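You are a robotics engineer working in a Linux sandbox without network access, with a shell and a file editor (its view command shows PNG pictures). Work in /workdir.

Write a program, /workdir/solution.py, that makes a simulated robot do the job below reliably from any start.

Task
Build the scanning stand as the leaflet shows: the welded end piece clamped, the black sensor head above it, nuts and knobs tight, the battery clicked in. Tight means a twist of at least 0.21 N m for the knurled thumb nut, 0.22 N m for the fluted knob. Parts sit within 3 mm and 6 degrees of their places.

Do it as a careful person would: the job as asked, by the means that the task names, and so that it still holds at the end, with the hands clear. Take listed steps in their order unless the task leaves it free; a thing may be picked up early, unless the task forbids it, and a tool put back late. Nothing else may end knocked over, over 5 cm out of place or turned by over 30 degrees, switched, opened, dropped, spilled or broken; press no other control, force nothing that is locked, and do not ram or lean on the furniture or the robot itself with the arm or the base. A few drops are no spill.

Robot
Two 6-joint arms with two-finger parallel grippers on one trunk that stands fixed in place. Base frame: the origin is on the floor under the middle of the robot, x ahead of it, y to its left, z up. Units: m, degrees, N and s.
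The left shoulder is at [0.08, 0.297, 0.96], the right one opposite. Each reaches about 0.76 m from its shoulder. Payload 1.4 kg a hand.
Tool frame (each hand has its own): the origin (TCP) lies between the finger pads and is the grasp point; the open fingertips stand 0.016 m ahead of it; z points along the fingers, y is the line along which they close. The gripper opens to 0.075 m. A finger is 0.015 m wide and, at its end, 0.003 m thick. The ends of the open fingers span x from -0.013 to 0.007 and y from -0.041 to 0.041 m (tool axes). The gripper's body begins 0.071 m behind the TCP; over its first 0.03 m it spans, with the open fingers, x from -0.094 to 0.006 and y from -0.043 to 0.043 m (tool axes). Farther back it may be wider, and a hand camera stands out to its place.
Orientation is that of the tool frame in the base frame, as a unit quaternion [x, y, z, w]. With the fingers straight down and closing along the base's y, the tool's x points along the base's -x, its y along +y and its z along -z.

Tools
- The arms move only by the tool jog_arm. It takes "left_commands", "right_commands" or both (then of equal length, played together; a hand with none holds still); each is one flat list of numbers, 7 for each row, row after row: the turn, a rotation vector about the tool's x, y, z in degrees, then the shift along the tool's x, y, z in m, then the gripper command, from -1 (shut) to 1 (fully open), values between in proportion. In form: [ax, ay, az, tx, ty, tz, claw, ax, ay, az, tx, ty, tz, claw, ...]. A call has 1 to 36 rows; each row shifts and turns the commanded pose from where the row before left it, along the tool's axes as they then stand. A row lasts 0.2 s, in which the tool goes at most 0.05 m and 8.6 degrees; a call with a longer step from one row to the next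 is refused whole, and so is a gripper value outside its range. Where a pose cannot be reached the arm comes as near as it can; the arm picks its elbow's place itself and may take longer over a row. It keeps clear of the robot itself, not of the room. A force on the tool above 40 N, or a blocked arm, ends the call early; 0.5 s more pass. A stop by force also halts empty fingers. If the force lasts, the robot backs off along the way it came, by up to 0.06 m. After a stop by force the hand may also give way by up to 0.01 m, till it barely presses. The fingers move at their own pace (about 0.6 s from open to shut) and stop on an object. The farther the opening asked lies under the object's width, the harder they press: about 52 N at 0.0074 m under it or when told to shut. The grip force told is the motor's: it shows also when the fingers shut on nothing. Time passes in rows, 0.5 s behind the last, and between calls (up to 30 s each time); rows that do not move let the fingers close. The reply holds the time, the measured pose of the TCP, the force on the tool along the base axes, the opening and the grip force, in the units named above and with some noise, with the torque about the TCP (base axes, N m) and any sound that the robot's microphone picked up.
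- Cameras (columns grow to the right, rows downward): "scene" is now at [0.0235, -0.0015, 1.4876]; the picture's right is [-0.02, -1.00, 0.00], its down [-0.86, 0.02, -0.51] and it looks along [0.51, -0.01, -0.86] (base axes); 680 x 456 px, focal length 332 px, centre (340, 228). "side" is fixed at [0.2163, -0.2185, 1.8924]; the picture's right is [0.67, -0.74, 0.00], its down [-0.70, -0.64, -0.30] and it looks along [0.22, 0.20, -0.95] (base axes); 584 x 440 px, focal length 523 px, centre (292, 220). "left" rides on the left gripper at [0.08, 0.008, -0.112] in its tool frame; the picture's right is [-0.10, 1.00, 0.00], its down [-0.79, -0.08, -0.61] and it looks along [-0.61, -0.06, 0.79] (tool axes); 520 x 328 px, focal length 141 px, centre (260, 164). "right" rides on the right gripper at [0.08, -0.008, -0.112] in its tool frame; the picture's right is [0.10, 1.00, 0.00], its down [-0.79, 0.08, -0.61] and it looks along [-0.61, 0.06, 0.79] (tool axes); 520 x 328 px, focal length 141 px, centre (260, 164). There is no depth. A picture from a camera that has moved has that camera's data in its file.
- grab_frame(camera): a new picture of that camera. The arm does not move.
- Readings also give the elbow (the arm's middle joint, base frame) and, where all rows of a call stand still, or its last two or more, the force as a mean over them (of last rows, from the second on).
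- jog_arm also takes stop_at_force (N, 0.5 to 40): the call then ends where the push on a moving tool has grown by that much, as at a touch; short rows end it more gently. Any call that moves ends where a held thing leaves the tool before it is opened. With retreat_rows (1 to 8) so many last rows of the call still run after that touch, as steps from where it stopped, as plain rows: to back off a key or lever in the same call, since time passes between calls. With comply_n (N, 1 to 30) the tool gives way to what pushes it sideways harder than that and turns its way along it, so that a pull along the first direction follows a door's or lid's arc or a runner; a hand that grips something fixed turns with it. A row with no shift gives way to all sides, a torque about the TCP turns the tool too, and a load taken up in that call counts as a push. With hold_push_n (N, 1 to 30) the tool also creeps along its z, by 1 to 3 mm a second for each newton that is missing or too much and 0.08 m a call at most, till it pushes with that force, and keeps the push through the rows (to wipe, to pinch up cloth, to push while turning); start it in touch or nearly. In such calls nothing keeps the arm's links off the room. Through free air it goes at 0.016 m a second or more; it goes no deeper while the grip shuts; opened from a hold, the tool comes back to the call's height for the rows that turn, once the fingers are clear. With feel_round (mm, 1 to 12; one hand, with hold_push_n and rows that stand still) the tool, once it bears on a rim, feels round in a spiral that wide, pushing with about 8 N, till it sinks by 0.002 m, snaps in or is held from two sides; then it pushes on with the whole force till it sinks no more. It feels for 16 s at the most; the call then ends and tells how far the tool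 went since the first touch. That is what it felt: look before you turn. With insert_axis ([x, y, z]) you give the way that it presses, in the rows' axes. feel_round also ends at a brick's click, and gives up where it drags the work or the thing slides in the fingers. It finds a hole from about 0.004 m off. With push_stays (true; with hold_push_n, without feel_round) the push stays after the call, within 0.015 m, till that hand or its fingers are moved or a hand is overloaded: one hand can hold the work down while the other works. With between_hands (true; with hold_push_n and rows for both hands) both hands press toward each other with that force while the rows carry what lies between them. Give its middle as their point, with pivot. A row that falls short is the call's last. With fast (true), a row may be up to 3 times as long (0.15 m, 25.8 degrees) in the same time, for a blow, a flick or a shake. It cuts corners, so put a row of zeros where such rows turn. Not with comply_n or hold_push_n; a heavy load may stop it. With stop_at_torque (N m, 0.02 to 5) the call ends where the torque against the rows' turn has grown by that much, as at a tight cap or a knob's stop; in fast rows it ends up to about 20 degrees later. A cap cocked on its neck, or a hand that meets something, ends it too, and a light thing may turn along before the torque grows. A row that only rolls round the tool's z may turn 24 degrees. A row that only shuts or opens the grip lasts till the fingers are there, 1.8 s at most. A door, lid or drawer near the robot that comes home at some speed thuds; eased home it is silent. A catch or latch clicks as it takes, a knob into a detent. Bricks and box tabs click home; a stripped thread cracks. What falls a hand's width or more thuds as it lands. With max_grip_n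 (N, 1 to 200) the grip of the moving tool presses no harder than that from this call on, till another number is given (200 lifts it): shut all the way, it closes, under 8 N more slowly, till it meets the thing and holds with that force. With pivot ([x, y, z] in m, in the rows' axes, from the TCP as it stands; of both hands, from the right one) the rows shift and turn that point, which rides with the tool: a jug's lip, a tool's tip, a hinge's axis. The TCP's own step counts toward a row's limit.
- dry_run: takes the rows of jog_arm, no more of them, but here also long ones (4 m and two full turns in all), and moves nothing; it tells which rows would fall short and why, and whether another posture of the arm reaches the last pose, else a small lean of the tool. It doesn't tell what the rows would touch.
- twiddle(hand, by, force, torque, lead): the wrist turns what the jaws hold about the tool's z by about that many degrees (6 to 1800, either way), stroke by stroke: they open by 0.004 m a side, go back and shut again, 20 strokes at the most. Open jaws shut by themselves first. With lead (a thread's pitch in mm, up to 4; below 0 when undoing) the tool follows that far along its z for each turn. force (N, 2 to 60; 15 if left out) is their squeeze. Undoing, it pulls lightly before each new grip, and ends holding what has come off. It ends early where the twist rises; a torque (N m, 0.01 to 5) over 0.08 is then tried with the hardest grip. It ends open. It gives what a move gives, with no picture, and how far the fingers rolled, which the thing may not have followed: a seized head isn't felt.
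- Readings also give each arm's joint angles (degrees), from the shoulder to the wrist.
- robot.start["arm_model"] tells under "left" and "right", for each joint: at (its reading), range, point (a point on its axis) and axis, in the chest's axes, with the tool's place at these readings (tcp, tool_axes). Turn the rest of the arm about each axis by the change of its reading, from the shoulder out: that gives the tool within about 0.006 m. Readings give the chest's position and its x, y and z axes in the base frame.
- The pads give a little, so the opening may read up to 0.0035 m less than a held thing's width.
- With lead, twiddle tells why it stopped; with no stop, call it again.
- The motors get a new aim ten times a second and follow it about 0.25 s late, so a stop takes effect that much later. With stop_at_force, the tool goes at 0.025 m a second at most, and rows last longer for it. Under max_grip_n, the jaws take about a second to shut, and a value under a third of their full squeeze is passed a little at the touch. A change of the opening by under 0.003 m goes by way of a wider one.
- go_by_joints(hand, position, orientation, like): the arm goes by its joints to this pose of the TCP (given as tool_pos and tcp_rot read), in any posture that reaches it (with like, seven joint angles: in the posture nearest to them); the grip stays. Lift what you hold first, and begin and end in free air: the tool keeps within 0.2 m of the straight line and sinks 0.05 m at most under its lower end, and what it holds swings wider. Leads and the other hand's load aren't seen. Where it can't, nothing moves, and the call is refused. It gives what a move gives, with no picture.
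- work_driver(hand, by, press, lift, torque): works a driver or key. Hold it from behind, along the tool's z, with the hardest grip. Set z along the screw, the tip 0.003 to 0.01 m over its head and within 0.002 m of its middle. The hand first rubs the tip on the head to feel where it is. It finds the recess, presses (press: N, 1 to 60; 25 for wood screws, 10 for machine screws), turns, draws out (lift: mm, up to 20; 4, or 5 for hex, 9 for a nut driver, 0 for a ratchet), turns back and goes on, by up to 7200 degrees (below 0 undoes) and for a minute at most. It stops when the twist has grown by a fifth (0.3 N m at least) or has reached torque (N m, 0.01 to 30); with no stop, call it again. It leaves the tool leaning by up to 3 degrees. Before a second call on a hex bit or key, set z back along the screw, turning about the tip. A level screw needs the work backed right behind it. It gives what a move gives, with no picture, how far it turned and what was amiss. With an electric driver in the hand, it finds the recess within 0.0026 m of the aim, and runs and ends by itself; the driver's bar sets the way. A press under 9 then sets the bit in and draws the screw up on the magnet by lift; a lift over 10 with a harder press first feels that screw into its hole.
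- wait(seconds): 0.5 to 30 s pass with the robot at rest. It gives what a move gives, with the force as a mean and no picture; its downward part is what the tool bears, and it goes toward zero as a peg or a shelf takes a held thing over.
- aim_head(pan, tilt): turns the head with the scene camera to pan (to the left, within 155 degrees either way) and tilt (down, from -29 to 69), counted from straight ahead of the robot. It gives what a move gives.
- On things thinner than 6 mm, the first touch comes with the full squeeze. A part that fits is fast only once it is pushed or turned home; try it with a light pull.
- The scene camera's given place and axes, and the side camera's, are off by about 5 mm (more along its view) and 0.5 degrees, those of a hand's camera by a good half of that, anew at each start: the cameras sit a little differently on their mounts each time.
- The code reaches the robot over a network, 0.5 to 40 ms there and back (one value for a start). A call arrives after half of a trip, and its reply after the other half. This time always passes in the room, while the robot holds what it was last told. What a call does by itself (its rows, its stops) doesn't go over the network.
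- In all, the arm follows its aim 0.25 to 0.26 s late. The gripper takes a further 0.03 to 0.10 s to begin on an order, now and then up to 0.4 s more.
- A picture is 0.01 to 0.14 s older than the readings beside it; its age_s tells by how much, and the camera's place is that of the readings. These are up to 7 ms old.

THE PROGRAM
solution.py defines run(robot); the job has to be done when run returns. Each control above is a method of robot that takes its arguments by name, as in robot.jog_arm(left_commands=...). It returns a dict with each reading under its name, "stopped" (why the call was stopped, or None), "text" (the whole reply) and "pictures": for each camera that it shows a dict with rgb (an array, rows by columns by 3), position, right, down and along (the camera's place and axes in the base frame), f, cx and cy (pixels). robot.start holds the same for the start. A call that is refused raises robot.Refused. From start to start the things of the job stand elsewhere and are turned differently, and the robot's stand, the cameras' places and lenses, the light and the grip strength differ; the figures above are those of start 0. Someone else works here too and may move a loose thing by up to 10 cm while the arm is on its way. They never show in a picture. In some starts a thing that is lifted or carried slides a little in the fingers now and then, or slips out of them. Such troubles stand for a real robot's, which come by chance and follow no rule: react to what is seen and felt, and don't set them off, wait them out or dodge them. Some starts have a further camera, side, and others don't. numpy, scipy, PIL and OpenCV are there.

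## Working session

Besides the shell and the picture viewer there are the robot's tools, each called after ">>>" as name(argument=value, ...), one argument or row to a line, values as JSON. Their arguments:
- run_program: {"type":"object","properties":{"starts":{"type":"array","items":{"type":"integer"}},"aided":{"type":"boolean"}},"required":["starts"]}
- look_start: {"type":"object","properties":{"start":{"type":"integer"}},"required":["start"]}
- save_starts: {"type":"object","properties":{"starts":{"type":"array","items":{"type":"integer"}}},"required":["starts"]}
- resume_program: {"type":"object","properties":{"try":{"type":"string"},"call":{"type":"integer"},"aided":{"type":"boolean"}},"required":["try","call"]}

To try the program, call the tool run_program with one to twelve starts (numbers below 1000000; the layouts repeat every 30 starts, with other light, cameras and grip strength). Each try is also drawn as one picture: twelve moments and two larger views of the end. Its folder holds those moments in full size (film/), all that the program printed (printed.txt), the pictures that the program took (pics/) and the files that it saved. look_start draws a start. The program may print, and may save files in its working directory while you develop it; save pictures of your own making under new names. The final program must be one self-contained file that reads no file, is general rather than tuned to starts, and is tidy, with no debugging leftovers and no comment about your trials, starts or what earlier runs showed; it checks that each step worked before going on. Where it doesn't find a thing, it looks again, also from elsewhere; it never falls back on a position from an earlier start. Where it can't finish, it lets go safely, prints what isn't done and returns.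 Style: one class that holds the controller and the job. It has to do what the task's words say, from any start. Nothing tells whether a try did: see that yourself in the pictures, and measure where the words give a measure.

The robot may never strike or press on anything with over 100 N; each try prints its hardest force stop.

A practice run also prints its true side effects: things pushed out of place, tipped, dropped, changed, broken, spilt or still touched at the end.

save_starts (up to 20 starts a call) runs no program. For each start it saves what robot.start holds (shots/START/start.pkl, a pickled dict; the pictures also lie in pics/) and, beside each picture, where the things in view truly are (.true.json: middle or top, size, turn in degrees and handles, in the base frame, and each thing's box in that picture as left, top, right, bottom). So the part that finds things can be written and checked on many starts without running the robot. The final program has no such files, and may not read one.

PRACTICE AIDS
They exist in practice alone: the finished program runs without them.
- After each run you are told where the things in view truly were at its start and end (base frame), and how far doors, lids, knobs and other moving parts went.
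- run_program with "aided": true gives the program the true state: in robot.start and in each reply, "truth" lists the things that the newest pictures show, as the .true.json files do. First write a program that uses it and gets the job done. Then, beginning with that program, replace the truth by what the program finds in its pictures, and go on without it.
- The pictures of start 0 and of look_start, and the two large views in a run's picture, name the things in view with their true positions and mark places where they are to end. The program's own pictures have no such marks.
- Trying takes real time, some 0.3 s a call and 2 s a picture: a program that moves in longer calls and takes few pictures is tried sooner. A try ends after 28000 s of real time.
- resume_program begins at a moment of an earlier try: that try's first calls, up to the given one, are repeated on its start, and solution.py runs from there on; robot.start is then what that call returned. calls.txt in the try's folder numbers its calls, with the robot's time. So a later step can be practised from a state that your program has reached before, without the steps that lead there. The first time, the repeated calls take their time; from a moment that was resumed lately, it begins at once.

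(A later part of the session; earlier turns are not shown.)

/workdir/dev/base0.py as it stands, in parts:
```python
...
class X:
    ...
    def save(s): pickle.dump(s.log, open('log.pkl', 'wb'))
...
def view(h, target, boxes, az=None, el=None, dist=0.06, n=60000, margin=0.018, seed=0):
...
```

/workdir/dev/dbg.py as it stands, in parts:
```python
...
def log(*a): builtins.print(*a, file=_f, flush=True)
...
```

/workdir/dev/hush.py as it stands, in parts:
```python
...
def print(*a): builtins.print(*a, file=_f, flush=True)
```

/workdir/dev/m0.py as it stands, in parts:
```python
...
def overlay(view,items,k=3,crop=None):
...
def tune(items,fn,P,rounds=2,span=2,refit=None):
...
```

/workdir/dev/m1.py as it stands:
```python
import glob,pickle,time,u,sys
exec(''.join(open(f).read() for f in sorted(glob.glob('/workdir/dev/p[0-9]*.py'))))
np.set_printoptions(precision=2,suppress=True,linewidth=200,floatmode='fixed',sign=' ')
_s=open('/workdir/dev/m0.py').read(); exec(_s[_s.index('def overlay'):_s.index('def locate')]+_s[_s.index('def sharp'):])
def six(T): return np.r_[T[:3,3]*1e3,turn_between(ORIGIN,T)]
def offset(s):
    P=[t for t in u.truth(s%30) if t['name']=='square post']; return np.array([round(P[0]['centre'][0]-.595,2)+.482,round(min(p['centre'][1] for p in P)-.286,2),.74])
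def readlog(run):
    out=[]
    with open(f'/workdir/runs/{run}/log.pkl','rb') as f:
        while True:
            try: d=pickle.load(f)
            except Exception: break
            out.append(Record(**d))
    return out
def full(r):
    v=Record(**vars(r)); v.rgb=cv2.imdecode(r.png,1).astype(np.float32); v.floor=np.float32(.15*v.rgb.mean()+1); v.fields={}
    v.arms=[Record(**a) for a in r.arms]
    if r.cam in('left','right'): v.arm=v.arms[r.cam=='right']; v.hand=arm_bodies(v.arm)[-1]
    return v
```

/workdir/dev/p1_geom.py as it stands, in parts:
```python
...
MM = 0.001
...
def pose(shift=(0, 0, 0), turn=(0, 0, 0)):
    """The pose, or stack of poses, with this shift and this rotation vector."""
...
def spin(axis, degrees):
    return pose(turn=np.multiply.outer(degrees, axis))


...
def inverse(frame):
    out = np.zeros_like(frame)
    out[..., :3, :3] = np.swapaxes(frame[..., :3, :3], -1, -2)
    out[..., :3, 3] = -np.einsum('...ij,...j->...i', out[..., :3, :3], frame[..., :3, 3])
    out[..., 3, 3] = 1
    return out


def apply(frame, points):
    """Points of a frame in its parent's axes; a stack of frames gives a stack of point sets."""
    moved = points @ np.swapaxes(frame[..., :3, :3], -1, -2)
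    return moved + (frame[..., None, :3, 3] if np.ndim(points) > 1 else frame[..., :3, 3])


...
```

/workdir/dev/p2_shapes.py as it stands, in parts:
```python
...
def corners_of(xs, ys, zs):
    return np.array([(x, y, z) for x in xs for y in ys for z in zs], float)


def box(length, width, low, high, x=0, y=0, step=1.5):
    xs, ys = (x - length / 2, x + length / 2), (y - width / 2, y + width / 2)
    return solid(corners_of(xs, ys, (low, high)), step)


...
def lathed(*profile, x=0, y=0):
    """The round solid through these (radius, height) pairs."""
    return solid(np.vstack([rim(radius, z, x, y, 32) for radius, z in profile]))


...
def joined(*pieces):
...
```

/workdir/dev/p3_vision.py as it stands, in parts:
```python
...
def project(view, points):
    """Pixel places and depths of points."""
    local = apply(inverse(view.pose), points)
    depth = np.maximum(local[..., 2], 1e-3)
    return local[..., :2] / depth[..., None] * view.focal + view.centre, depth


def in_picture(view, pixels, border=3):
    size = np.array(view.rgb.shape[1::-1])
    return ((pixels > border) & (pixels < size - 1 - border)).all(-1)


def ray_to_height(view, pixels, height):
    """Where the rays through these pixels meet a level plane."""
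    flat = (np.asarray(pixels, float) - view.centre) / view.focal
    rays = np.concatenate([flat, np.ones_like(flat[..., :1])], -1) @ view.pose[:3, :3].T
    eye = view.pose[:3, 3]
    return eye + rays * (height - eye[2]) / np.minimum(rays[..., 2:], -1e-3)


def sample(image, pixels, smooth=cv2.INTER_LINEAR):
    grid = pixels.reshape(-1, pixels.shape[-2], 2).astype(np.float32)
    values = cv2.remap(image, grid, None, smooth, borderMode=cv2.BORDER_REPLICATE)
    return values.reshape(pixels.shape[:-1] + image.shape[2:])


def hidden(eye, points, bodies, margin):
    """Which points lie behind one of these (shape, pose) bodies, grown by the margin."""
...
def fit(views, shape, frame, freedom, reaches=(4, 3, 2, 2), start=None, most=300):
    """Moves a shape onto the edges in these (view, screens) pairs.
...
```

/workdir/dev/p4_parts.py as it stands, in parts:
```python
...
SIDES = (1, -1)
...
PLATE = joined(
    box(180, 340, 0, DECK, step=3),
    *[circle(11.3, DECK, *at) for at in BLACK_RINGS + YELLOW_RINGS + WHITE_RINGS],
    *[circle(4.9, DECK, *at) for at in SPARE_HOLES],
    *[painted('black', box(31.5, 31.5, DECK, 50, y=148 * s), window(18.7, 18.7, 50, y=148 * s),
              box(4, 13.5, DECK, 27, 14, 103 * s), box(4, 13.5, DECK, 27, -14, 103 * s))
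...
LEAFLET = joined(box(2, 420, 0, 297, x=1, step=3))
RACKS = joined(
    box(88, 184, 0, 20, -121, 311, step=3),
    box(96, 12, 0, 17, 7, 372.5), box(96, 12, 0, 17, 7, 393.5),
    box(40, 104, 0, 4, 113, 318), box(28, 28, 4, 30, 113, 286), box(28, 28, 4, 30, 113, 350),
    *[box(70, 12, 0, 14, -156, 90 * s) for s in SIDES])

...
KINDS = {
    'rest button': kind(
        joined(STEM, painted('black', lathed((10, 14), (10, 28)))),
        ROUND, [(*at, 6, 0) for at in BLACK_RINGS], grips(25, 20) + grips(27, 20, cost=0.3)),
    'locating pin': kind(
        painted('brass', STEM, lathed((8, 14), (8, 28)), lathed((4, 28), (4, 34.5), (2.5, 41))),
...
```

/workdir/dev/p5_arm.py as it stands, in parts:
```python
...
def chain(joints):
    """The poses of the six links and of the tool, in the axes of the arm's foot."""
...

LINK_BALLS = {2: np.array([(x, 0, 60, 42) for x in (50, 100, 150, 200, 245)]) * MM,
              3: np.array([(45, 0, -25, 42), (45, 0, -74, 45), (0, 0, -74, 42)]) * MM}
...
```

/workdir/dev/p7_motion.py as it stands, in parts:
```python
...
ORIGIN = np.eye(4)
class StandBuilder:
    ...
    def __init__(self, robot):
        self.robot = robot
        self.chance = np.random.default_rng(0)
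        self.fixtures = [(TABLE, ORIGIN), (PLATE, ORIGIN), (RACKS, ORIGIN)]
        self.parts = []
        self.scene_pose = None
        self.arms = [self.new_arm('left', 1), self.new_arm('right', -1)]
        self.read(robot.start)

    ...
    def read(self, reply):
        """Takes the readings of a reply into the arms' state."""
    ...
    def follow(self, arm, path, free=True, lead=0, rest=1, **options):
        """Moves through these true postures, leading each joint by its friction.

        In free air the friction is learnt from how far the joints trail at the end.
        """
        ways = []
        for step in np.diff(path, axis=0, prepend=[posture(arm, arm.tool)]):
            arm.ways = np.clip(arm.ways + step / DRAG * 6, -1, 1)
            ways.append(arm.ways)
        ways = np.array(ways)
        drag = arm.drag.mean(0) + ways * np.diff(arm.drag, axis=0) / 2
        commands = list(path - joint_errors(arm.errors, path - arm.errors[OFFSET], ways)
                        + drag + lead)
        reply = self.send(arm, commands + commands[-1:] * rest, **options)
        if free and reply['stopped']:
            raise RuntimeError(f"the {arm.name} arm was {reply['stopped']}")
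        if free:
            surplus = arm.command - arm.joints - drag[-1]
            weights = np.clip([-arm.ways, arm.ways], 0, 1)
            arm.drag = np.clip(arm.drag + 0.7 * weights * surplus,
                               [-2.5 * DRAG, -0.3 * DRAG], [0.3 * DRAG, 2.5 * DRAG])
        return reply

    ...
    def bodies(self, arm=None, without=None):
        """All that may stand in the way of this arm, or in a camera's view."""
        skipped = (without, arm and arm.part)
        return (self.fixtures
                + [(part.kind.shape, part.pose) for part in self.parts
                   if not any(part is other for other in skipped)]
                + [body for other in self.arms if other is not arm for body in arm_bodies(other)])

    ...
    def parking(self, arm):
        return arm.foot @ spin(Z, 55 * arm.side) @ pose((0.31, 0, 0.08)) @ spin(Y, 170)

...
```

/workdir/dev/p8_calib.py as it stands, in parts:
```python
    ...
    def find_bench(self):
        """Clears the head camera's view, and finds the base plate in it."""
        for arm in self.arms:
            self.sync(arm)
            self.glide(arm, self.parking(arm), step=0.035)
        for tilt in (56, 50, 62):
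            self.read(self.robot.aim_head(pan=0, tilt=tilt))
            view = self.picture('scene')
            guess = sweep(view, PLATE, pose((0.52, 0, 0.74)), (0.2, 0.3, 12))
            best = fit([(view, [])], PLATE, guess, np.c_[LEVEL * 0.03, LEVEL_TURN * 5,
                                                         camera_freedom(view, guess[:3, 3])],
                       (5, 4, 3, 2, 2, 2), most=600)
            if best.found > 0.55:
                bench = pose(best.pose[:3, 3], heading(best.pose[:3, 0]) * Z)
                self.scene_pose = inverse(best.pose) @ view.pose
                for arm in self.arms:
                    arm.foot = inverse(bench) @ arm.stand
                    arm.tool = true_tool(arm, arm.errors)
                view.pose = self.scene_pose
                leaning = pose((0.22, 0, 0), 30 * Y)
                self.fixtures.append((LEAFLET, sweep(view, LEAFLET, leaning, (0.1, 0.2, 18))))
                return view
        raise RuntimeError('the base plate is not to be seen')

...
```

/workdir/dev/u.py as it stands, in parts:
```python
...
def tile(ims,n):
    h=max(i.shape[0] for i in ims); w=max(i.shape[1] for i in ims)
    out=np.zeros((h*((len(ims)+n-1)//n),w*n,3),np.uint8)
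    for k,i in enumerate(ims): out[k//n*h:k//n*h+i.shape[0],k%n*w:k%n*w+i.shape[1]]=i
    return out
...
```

View /workdir/v/a.png

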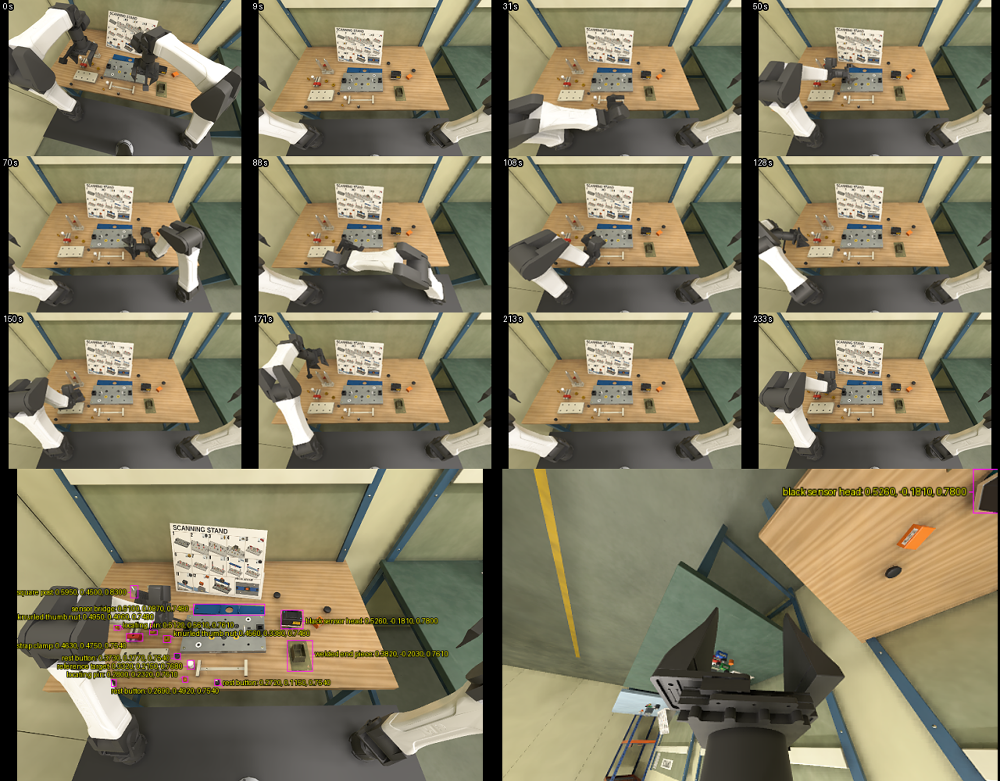

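```bash
cd /workdir/dev; python3 - <<'E'
def sub(f,a,b):
    s=open(f).read(); assert a in s,(f,a); open(f,'w').write(s.replace(a,b,1))
open('ed.py','w').write('''def sub(f,a,b):
    import glob
    f,=glob.glob('/workdir/dev/'+f+'*.py'); s=open(f).read(); assert s.count(a)==1,(f,s.count(a),a); open(f,'w').write(s.replace(a,b))
def cut(f,a,z,b):
    """replace from the start of a up to (not including) z"""
    import glob
    f,=glob.glob('/workdir/dev/'+f+'*.py'); s=open(f).read(); assert s.count(a)==1,(f,s.count(a),a); i=s.index(a); j=s.index(z,i+1) if z else len(s); open(f,'w').write(s[:i]+b+s[j:])
''')
from ed import *
sub('p5','LINK_BALLS =','''TRUNK = joined(box(480, 960, 0, 905, x=-65), lathed((70, 900), (70, 1550)),
               *[lathed((80, 900), (80, 1000), x=60, y=300 * s) for s in SIDES])
LINK_BALLS =''')
sub('p4','''    *[box(70, 12, 0, 14, -156, 90 * s) for s in SIDES])''','''    box(12, 180, 0, 4, -156), *[box(70, 12, 0, 14, -156, 90 * s) for s in SIDES])''')
sub('p7','return arm.foot @ spin(Z, 55 * arm.side) @ pose((0.31, 0, 0.08)) @ spin(Y, 170)','return arm.foot @ chain(np.array([48 * arm.side, -3, 9, -42, 0, 0.0]))[-1]')
sub('p8','''                view.pose = self.scene_pose
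''','''                view.pose = self.scene_pose
                self.trunk = [(TRUNK, inverse(bench))]
''')
sub('p7','''        self.parts = []
''','''        self.trunk = []
        self.parts = []
''')
sub('p7','return (self.fixtures\n','return (self.fixtures + (self.trunk if arm else [])\n')
sub('p7','''        if free:
            surplus''','''        if free and np.linalg.norm(np.diff(chain(np.array([arm.command, arm.joints]))[-1]
                                           [:, :3, 3], axis=0)) > 0.03:
            arm.command, arm.synced = arm.joints, False
            raise RuntimeError(f'the {arm.name} arm fell short of its way')
        if free:
            surplus''')
E
cat > an10.py <<'E'
from m1 import *
import collections
def truths(L,s):
    T=[]
    for l in L:
        for t in l.truth:
            n=[k for k in KINDS if k.split()[-1] in t['name']]
            if n and all(np.linalg.norm(np.array(t['centre'])-o['centre'])>.008 for o in T): T.append({**t,'name':n[0],'c':np.array(t['centre'])-offset(s)})
    return T
if __name__=='__main__':
  S=collections.defaultdict(list)
  for s in (19,12,26,21,10,24,4,15):
    L=readlog(f'010_start{s}'); T=truths(L,s); print(s,len(T),[(t['name'][:6],t['tilt'],round(float(min(np.hypot(t['centre'][0]-.06,t['centre'][1]-.3*k) for k in(1,-1))),3)) for t in T if t['name'] in('battery','fluted knob')])
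    B=[(KINDS[t['name']].shape,pose(t['c'],t['yaw']*Z)@spin(Y,t['tilt'])@pose(-KINDS[t['name']].shape.middle)) for t in T]
    for l in L[:1]+L[15::2]:
        v=full(l); scr=[(PLATE,ORIGIN),(RACKS,ORIGIN),(LEAFLET,l.leaflet)]+B+([v.hand] if l.cam!='scene' else [])
        g=corners_of(np.arange(-.2,.3,.02),np.arange(-.55,.55,.02),(.002,)); px,d=project(v,g); ok=in_picture(v,px)&(d>.03)&~hidden(v.pose[:3,3],g,scr,0)
        wood=np.median(sample(v.rgb,px[ok][None])[0],0); S['wood',l.cam=='scene'].append(sample(v.rgb,px[ok][None])[0]/wood)
        if l.cam=='scene': print(wood)
        for t,(sh,F) in zip(T,B):
            if t['tilt']>25 or l.cam!='scene' and np.linalg.norm(t['c']-v.pose[:3,3])>.3: continue
            m=np.zeros(v.rgb.shape[:2],np.uint8); px,d=project(v,apply(F,sh.points))
            if d.min()<.03 or not in_picture(v,px).all() or hidden(v.pose[:3,3],apply(F,sh.points[::5]),[b for b in scr if b[1] is not F],-.002).mean()>.1: continue
            F2=fit([(v,[])],sh,F,np.eye(6)[:,:3]*.003).pose
            for o in sh.solids:
                if o.colour or t['name']=='square post': cv2.fillConvexPoly(m,cv2.convexHull(np.int32(project(v,apply(F2,o.corners))[0]*16)),1,shift=4)
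            m=cv2.erode(m,np.ones((3,3))); S[t['name'],l.cam=='scene'].append(v.rgb[m>0][::1+int(m.sum())//100]/wood)
  np.set_printoptions(precision=2,sign='-')
  for k in sorted(S):
    a=np.vstack(S[k])+.04; f=np.log(np.c_[a[:,0],a[:,1]/a[:,0],a[:,2]/a[:,1]]); print(k[0][-8:],int(k[1]),*np.percentile(f,(3,20,50,80,97),axis=0).T)
E
python3 an10.py
```

```text
19 16 []
[ 167.57  143.24  101.50]
12 16 []
[ 166.00  137.65   92.77]
26 16 []
[ 144.97  111.09   75.06]
21 16 []
[ 166.27  131.65   82.61]
10 17 []
[ 205.08  171.57  120.40]
24 16 []
[ 180.81  146.28   98.97]
4 16 []
[ 193.83  156.75  104.85]
15 16 []
[ 208.90  172.68  120.83]
sor head 0 [-2.30 -1.58 -1.26 -0.84 -0.03] [-0.10  0.02  0.09  0.16  0.24] [-0.83  0.02  0.17  0.26  0.34]
sor head 1 [-2.04 -1.41 -1.12 -0.88 -0.09] [-0.10  0.03  0.14  0.19  0.43] [-0.56  0.05  0.24  0.32  0.38]
humb nut 0 [-1.20 -0.54 -0.22 -0.03  0.19] [-0.65 -0.23 -0.07 -0.03  0.02] [-2.14 -1.20 -0.90 -0.29  0.04]
humb nut 1 [-0.90 -0.46 -0.23 -0.11 -0.03] [-0.31 -0.17 -0.07 -0.05 -0.03] [-2.32 -1.08 -0.78 -0.62 -0.20]
ting pin 0 [-0.78 -0.48 -0.30 -0.13  0.35] [-0.32 -0.26 -0.21 -0.10  0.11] [-2.47 -1.60 -1.19 -0.70 -0.01]
ting pin 1 [-0.53 -0.41 -0.31 -0.16  0.19] [-0.28 -0.22 -0.18 -0.11 -0.02] [-2.41 -1.24 -0.87 -0.52 -0.21]
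e target 0 [-0.76 -0.39 -0.04  0.29  0.46] [-0.02  0.08  0.15  0.19  0.21] [-0.09  0.04  0.22  0.31  0.35]
e target 1 [-0.52 -0.02  0.24  0.33  0.39] [0.08 0.14 0.17 0.18 0.21] [0.11 0.25 0.29 0.31 0.34]
t button 0 [-1.71 -1.36 -1.08 -0.76 -0.22] [-0.09 -0.01  0.08  0.18  0.22] [-0.28 -0.03  0.14  0.28  0.36]
t button 1 [-1.56 -1.21 -1.05 -0.90 -0.43] [-0.17 -0.03  0.07  0.16  0.19] [-0.43 -0.05  0.11  0.27  0.32]
r bridge 0 [-2.55 -1.85 -1.23 -1.06 -0.76] [0.45 0.78 0.89 0.94 0.99] [0.32 0.75 0.80 0.82 0.85]
r bridge 1 [-1.58 -1.34 -1.22 -0.99 -0.25] [0.04 0.66 0.93 0.98 1.02] [0.14 0.71 0.79 0.83 0.88]
are post 0 [-0.61 -0.34 -0.16 -0.04  0.14] [0.00 0.05 0.11 0.17 0.21] [-0.07  0.08  0.15  0.22  0.31]
are post 1 [-0.39 -0.26 -0.20 -0.15  0.08] [-0.04  0.04  0.07  0.12  0.18] [0.06 0.09 0.13 0.18 0.28]
ap clamp 0 [-1.09 -0.59 -0.22  0.08  0.20] [-1.05 -0.89 -0.76 -0.06  0.16] [-0.43 -0.12  0.02  0.13  0.25]
ap clamp 1 [-0.57 -0.24 -0.05  0.05  0.17] [-1.26 -0.95 -0.82 -0.53 -0.04] [-0.44 -0.08  0.02  0.10  0.29]
nd piece 0 [-1.90 -1.51 -0.36 -0.19 -0.04] [0.00 0.07 0.16 0.17 0.18] [-0.41 -0.16 -0.02  0.01  0.11]
nd piece 1 [-2.04 -1.07 -0.53 -0.28 -0.15] [-0.01  0.09  0.13  0.16  0.18] [-0.58 -0.09 -0.01  0.04  0.12]
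wood 0 [-0.75 -0.11  0.04  0.12  0.24] [-0.07 -0.02  0.00  0.02  0.12] [-0.14 -0.04  0.00  0.05  0.19]
wood 1 [-0.34 -0.07  0.04  0.12  0.19] [-0.04 -0.01  0.00  0.01  0.07] [-0.07 -0.03  0.01  0.04  0.15]
```

```bash
cd /workdir/dev; cat > p6_spot.py <<'E'
# --------------------------------------------------------- spotting parts

def ramp(values, none, full):
    return np.clip((values - none) / (full - none), 0, 1)


def cover(view, bodies, colour=None):
    """The pixels that these bodies, or their solids of one colour, take up."""
    mask = np.zeros(view.rgb.shape[:2], np.uint8)
    for shape, frame in bodies:
        for one in shape.solids:
            if colour in (None, one.colour):
                pixels, depth = project(view, apply(frame, one.corners))
                if depth.max() > 0.01:
                    corners = np.int32(pixels.clip(-1e4, 1e4) * 16)
                    cv2.fillConvexPoly(mask, cv2.convexHull(corners), 1, shift=4)
    return mask


def grown(mask, pixels):
    return cv2.dilate(mask, cv2.getStructuringElement(cv2.MORPH_ELLIPSE, (2 * pixels + 1,) * 2))


def colour_maps(view, screens):
    """For each colour of the kit, how much each pixel has it, judged against the table's wood."""
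    spots = corners_of(np.arange(-0.21, 0.4, 0.02), np.arange(-0.57, 0.58, 0.02), (0.002,))
    pixels, depth = project(view, spots)
    bare = in_picture(view, pixels) & (depth > 0.03) & ~hidden(view.pose[:3, 3], spots, screens, 0)
    wood = sample(view.rgb, pixels[None, bare])[0] if bare.any() else view.rgb.reshape(-1, 3)
    red, green, blue = np.moveaxis(np.log(view.rgb / np.median(wood + 1, 0) + 0.04), 2, 0)
    blur = [cv2.GaussianBlur(one, (0, 0), 0.7) for one in (green - red, blue - green)]
    light, (greener, bluer) = np.maximum(red, green - 0.15), blur
    return {
        'black': ramp(light, -0.55, -0.95) * ramp(greener, -0.4, -0.2) * ramp(greener, 0.6, 0.4)
        * ramp(bluer, -0.45, -0.2),
        'brass': ramp(bluer, -0.22, -0.5) * ramp(greener, -0.48, -0.36) * ramp(greener, 0.12, 0.04),
        'red': ramp(greener, -0.25, -0.5) * ramp(bluer, -0.45, -0.25),
        'orange': ramp(greener, -0.25, -0.4) * ramp(bluer, -0.2, -0.45),
        'white': ramp(bluer, 0.06, 0.18) * ramp(light, -0.6, -0.1) * ramp(greener, 0.5, 0.35),
        'olive': np.maximum(ramp(greener - 0.55 * bluer, 0.05, 0.11) * ramp(greener, 0.02, 0.07),
                            ramp(light, -0.6, -1) * ramp(bluer, 0.15, 0))
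        * ramp(greener, 0.45, 0.3) * ramp(greener, -0.25, -0.1),
        'blue': ramp(greener, 0.33, 0.55)}


E
cat > an11.py <<'E'
from m1 import *
C=dict(black=(0,0,0),brass=(255,255,0),red=(255,0,0),orange=(255,0,255),white=(255,255,255),olive=(0,255,0),blue=(0,0,255))
def paint(v,scr):
    M=colour_maps(v,scr); im=np.full(v.rgb.shape,120.)
    for k in C: im+=M[k][...,None]*(np.array(C[k])-im)*(.6 if k=='olive' else 1)
    return im.astype(np.uint8)
if __name__=='__main__':
  ims=[];H=[]
  for s in (19,26,21,10):
    L=readlog(f'010_start{s}'); v=full(L[0]); scr=[(PLATE,ORIGIN),(RACKS,ORIGIN),(LEAFLET,v.leaflet)]
    ims+=[v.rgb[130:340,90:640].astype(np.uint8),paint(v,scr)[130:340,90:640]]
    for i in({19:(17,41),26:(39,27),21:(19,29),10:(21,33)}[s]):
        v=full(L[i]); H+=[v.rgb[:200,80:440].astype(np.uint8),paint(v,scr+[v.hand])[:200,80:440]]
  u.save('a',u.tile(ims,2),1.3); u.save('b',u.tile(H,4))
E
python3 an11.py
```

```text
(no output)
```

View /workdir/v/a.png

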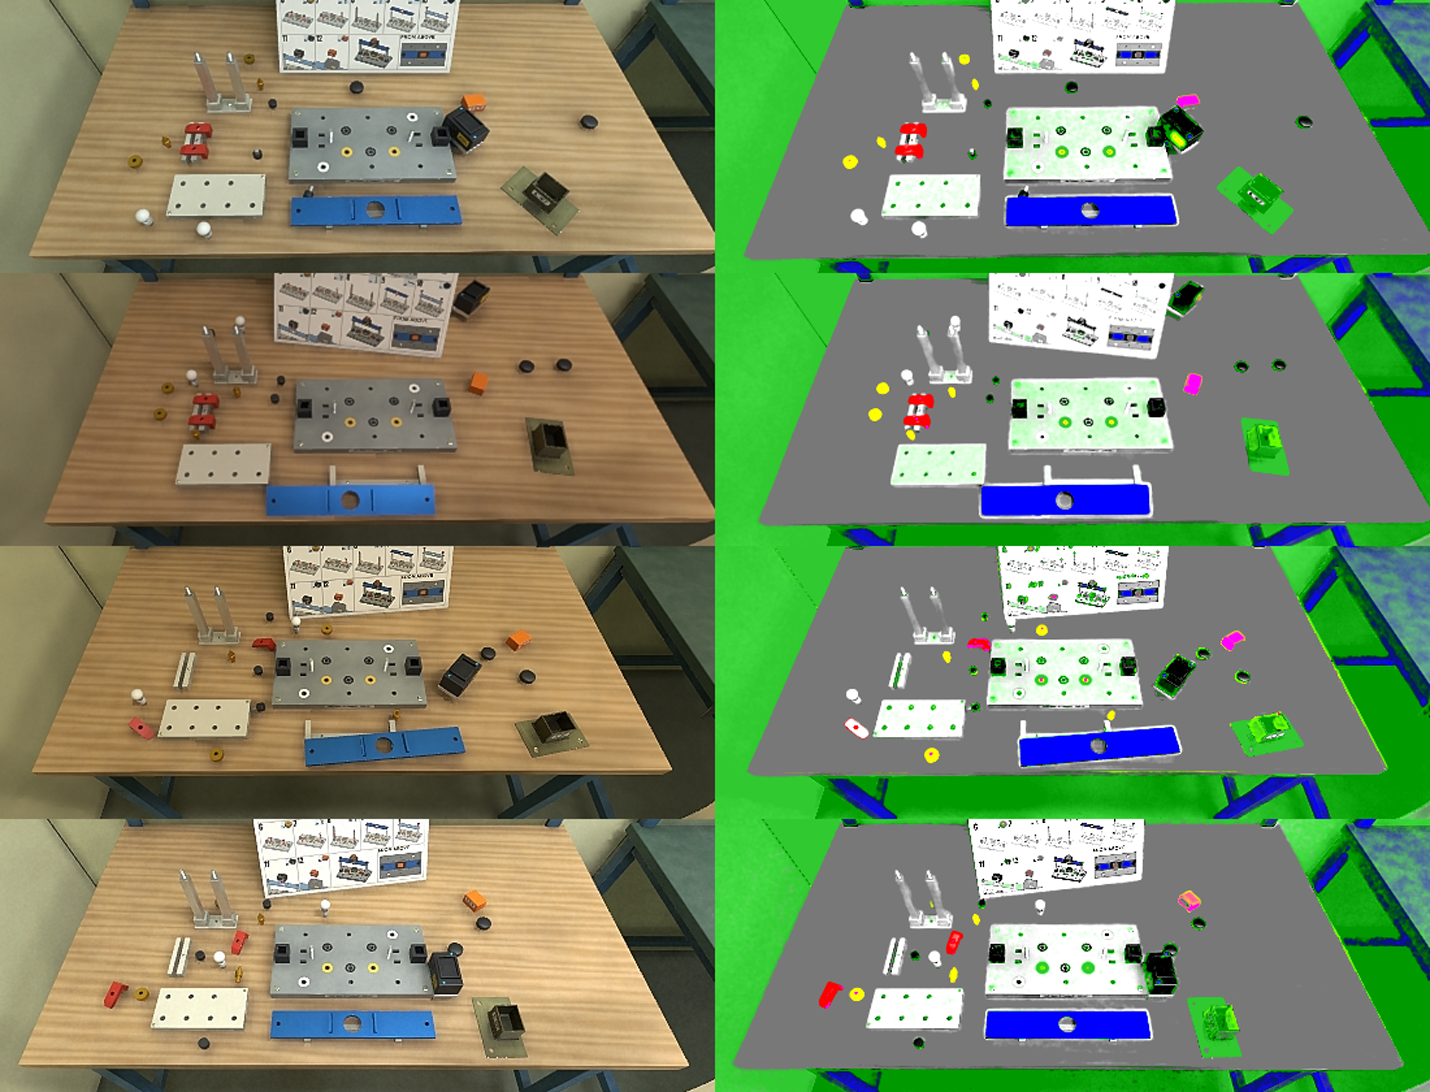

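View /workdir/v/b.png

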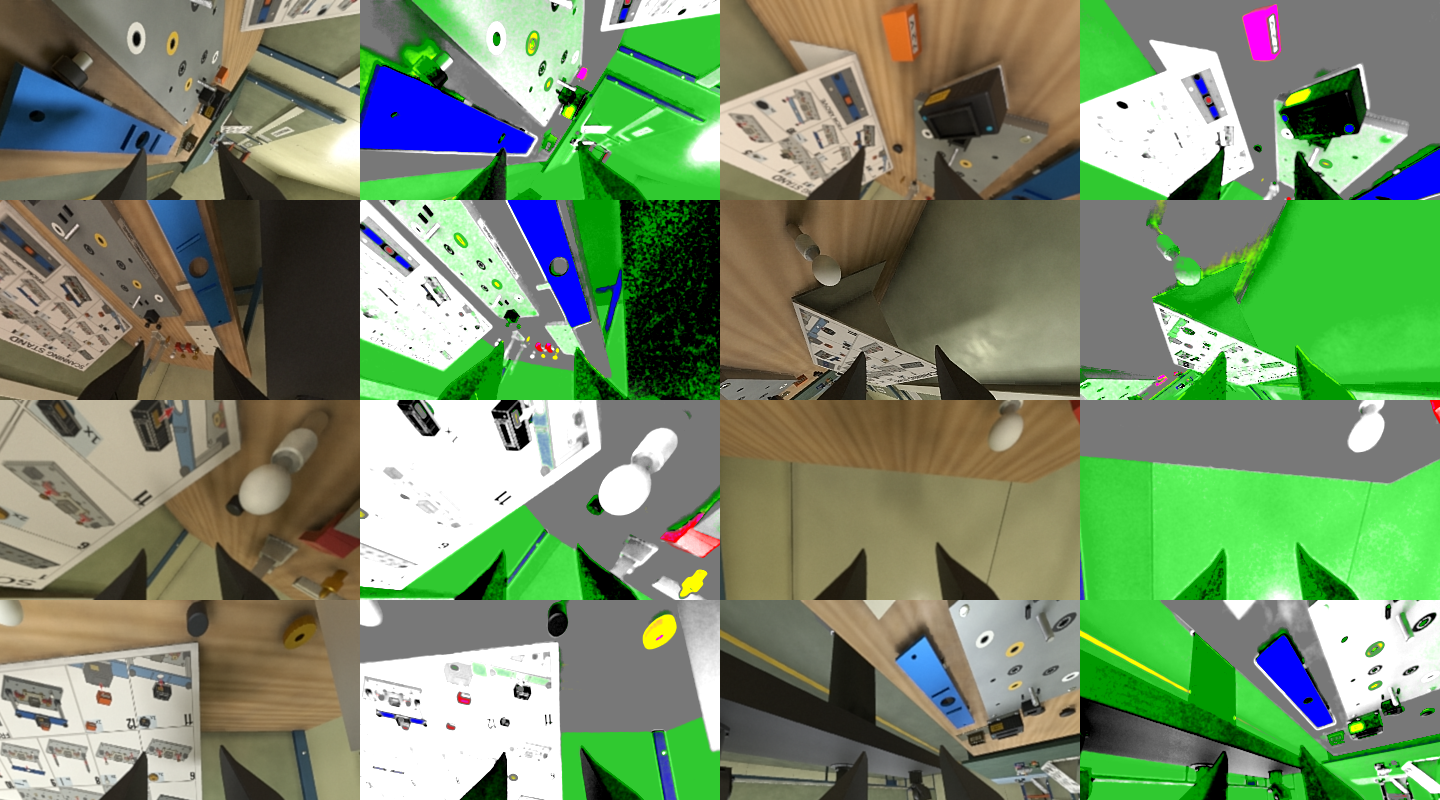

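```bash
cd /workdir/dev; rm -f ../v/*; cat > an12.py <<'E'
from m1 import *
# refine rack and plate dimensions from anchored views
V=[]
for s in (19,12,26,21,24,15,4):
    L=readlog(f'010_start{s}')
    if s in(19,21):
        v=full(L[0]); 
    V+=[(s,full(l)) for l in L[1:] if l.anchored and l.cam=='left' and (s!=4 or l.n<40)]
def near(c,d,ok=lambda s:True): 
    c=np.array(c)*MM; o=[v for s,v in V if ok(s) and in_picture(v,project(v,c)[0],50) and project(v,c)[0][1]<150 and project(v,c)[1]>.05]; o.sort(key=lambda v:np.linalg.norm(v.pose[:3,3]-c)); return [(v,ORIGIN,[v.hand]) for v in o[:d]]
def B(x0,x1,y0,y1,z,z0=0): return box(x1-x0,y1-y0,z0,z,(x0+x1)/2,(y0+y1)/2)
def peg(a,b,c,d,h): return joined(B(-a,-b,c,d,h))
def rails(a,b,c,d,e,f,h): return joined(B(-a,b,c,d,h),B(-a,b,e,f,h))
def holder(a,b,c,d,h,w,k,x,y,e): return joined(B(a,b,c,d,h),box(w,w,h,k,x,y),box(w,w,h,k,x,e),box(18,18,k,156,x,y),box(18,18,k,156,x,e))
ims=[]
for fn,P,c,ok in((peg,dict(a=165,b=77,c=219,d=403,h=20),(-121,311,10),lambda s:1),(rails,dict(a=41,b=55,c=366,d=379,e=388,f=399,h=17),(7,383,10),lambda s:s in(12,21,24)),(holder,dict(a=93,b=133,c=266,d=370,h=4,w=28,k=30,x=113,y=286,e=350),(113,318,10),lambda s:1)):
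    it=near(c,8,ok); P=tune(it,fn,P,3,4); sh=fn(**P)
    ims+=[overlay(v,[(sh,ORIGIN,scr)],3,(np.array(c)*MM,200)) for v,_,scr in it[:2]]
u.save('a',u.tile(ims,3))
v=full(readlog('010_start21')[0]); print(ray_to_height(v,np.array([(35,772-546),(670,770-546)])/1.3+(90,130),0)*1e3)
m=colour_maps(v,[])['olive']; g=np.c_[np.arange(.3,.6,.005),np.full(60,-.4),np.zeros(60)]; print(g[np.argmax(sample(m,project(v,g)[0][None])[0]>.5)]*1e3)
E
python3 an12.py
```

```text
{'a': 165.0, 'b': 76.25, 'c': 217.75, 'd': 401.5, 'h': 18.75}
{'a': 40.0, 'b': 55.0, 'c': 365.0, 'd': 377.75, 'e': 387.0, 'f': 397.5, 'h': 16.25}
{'a': 94.25, 'b': 126.5, 'c': 268.0, 'd': 361.5, 'h': 0.25, 'w': 29.5, 'k': 26.5, 'x': 113.0, 'y': 286.0, 'e': 350.0}
[[-232.56  637.28    0.00]
 [-234.00 -643.92    0.00]]
[ 480.00 -400.00    0.00]
```

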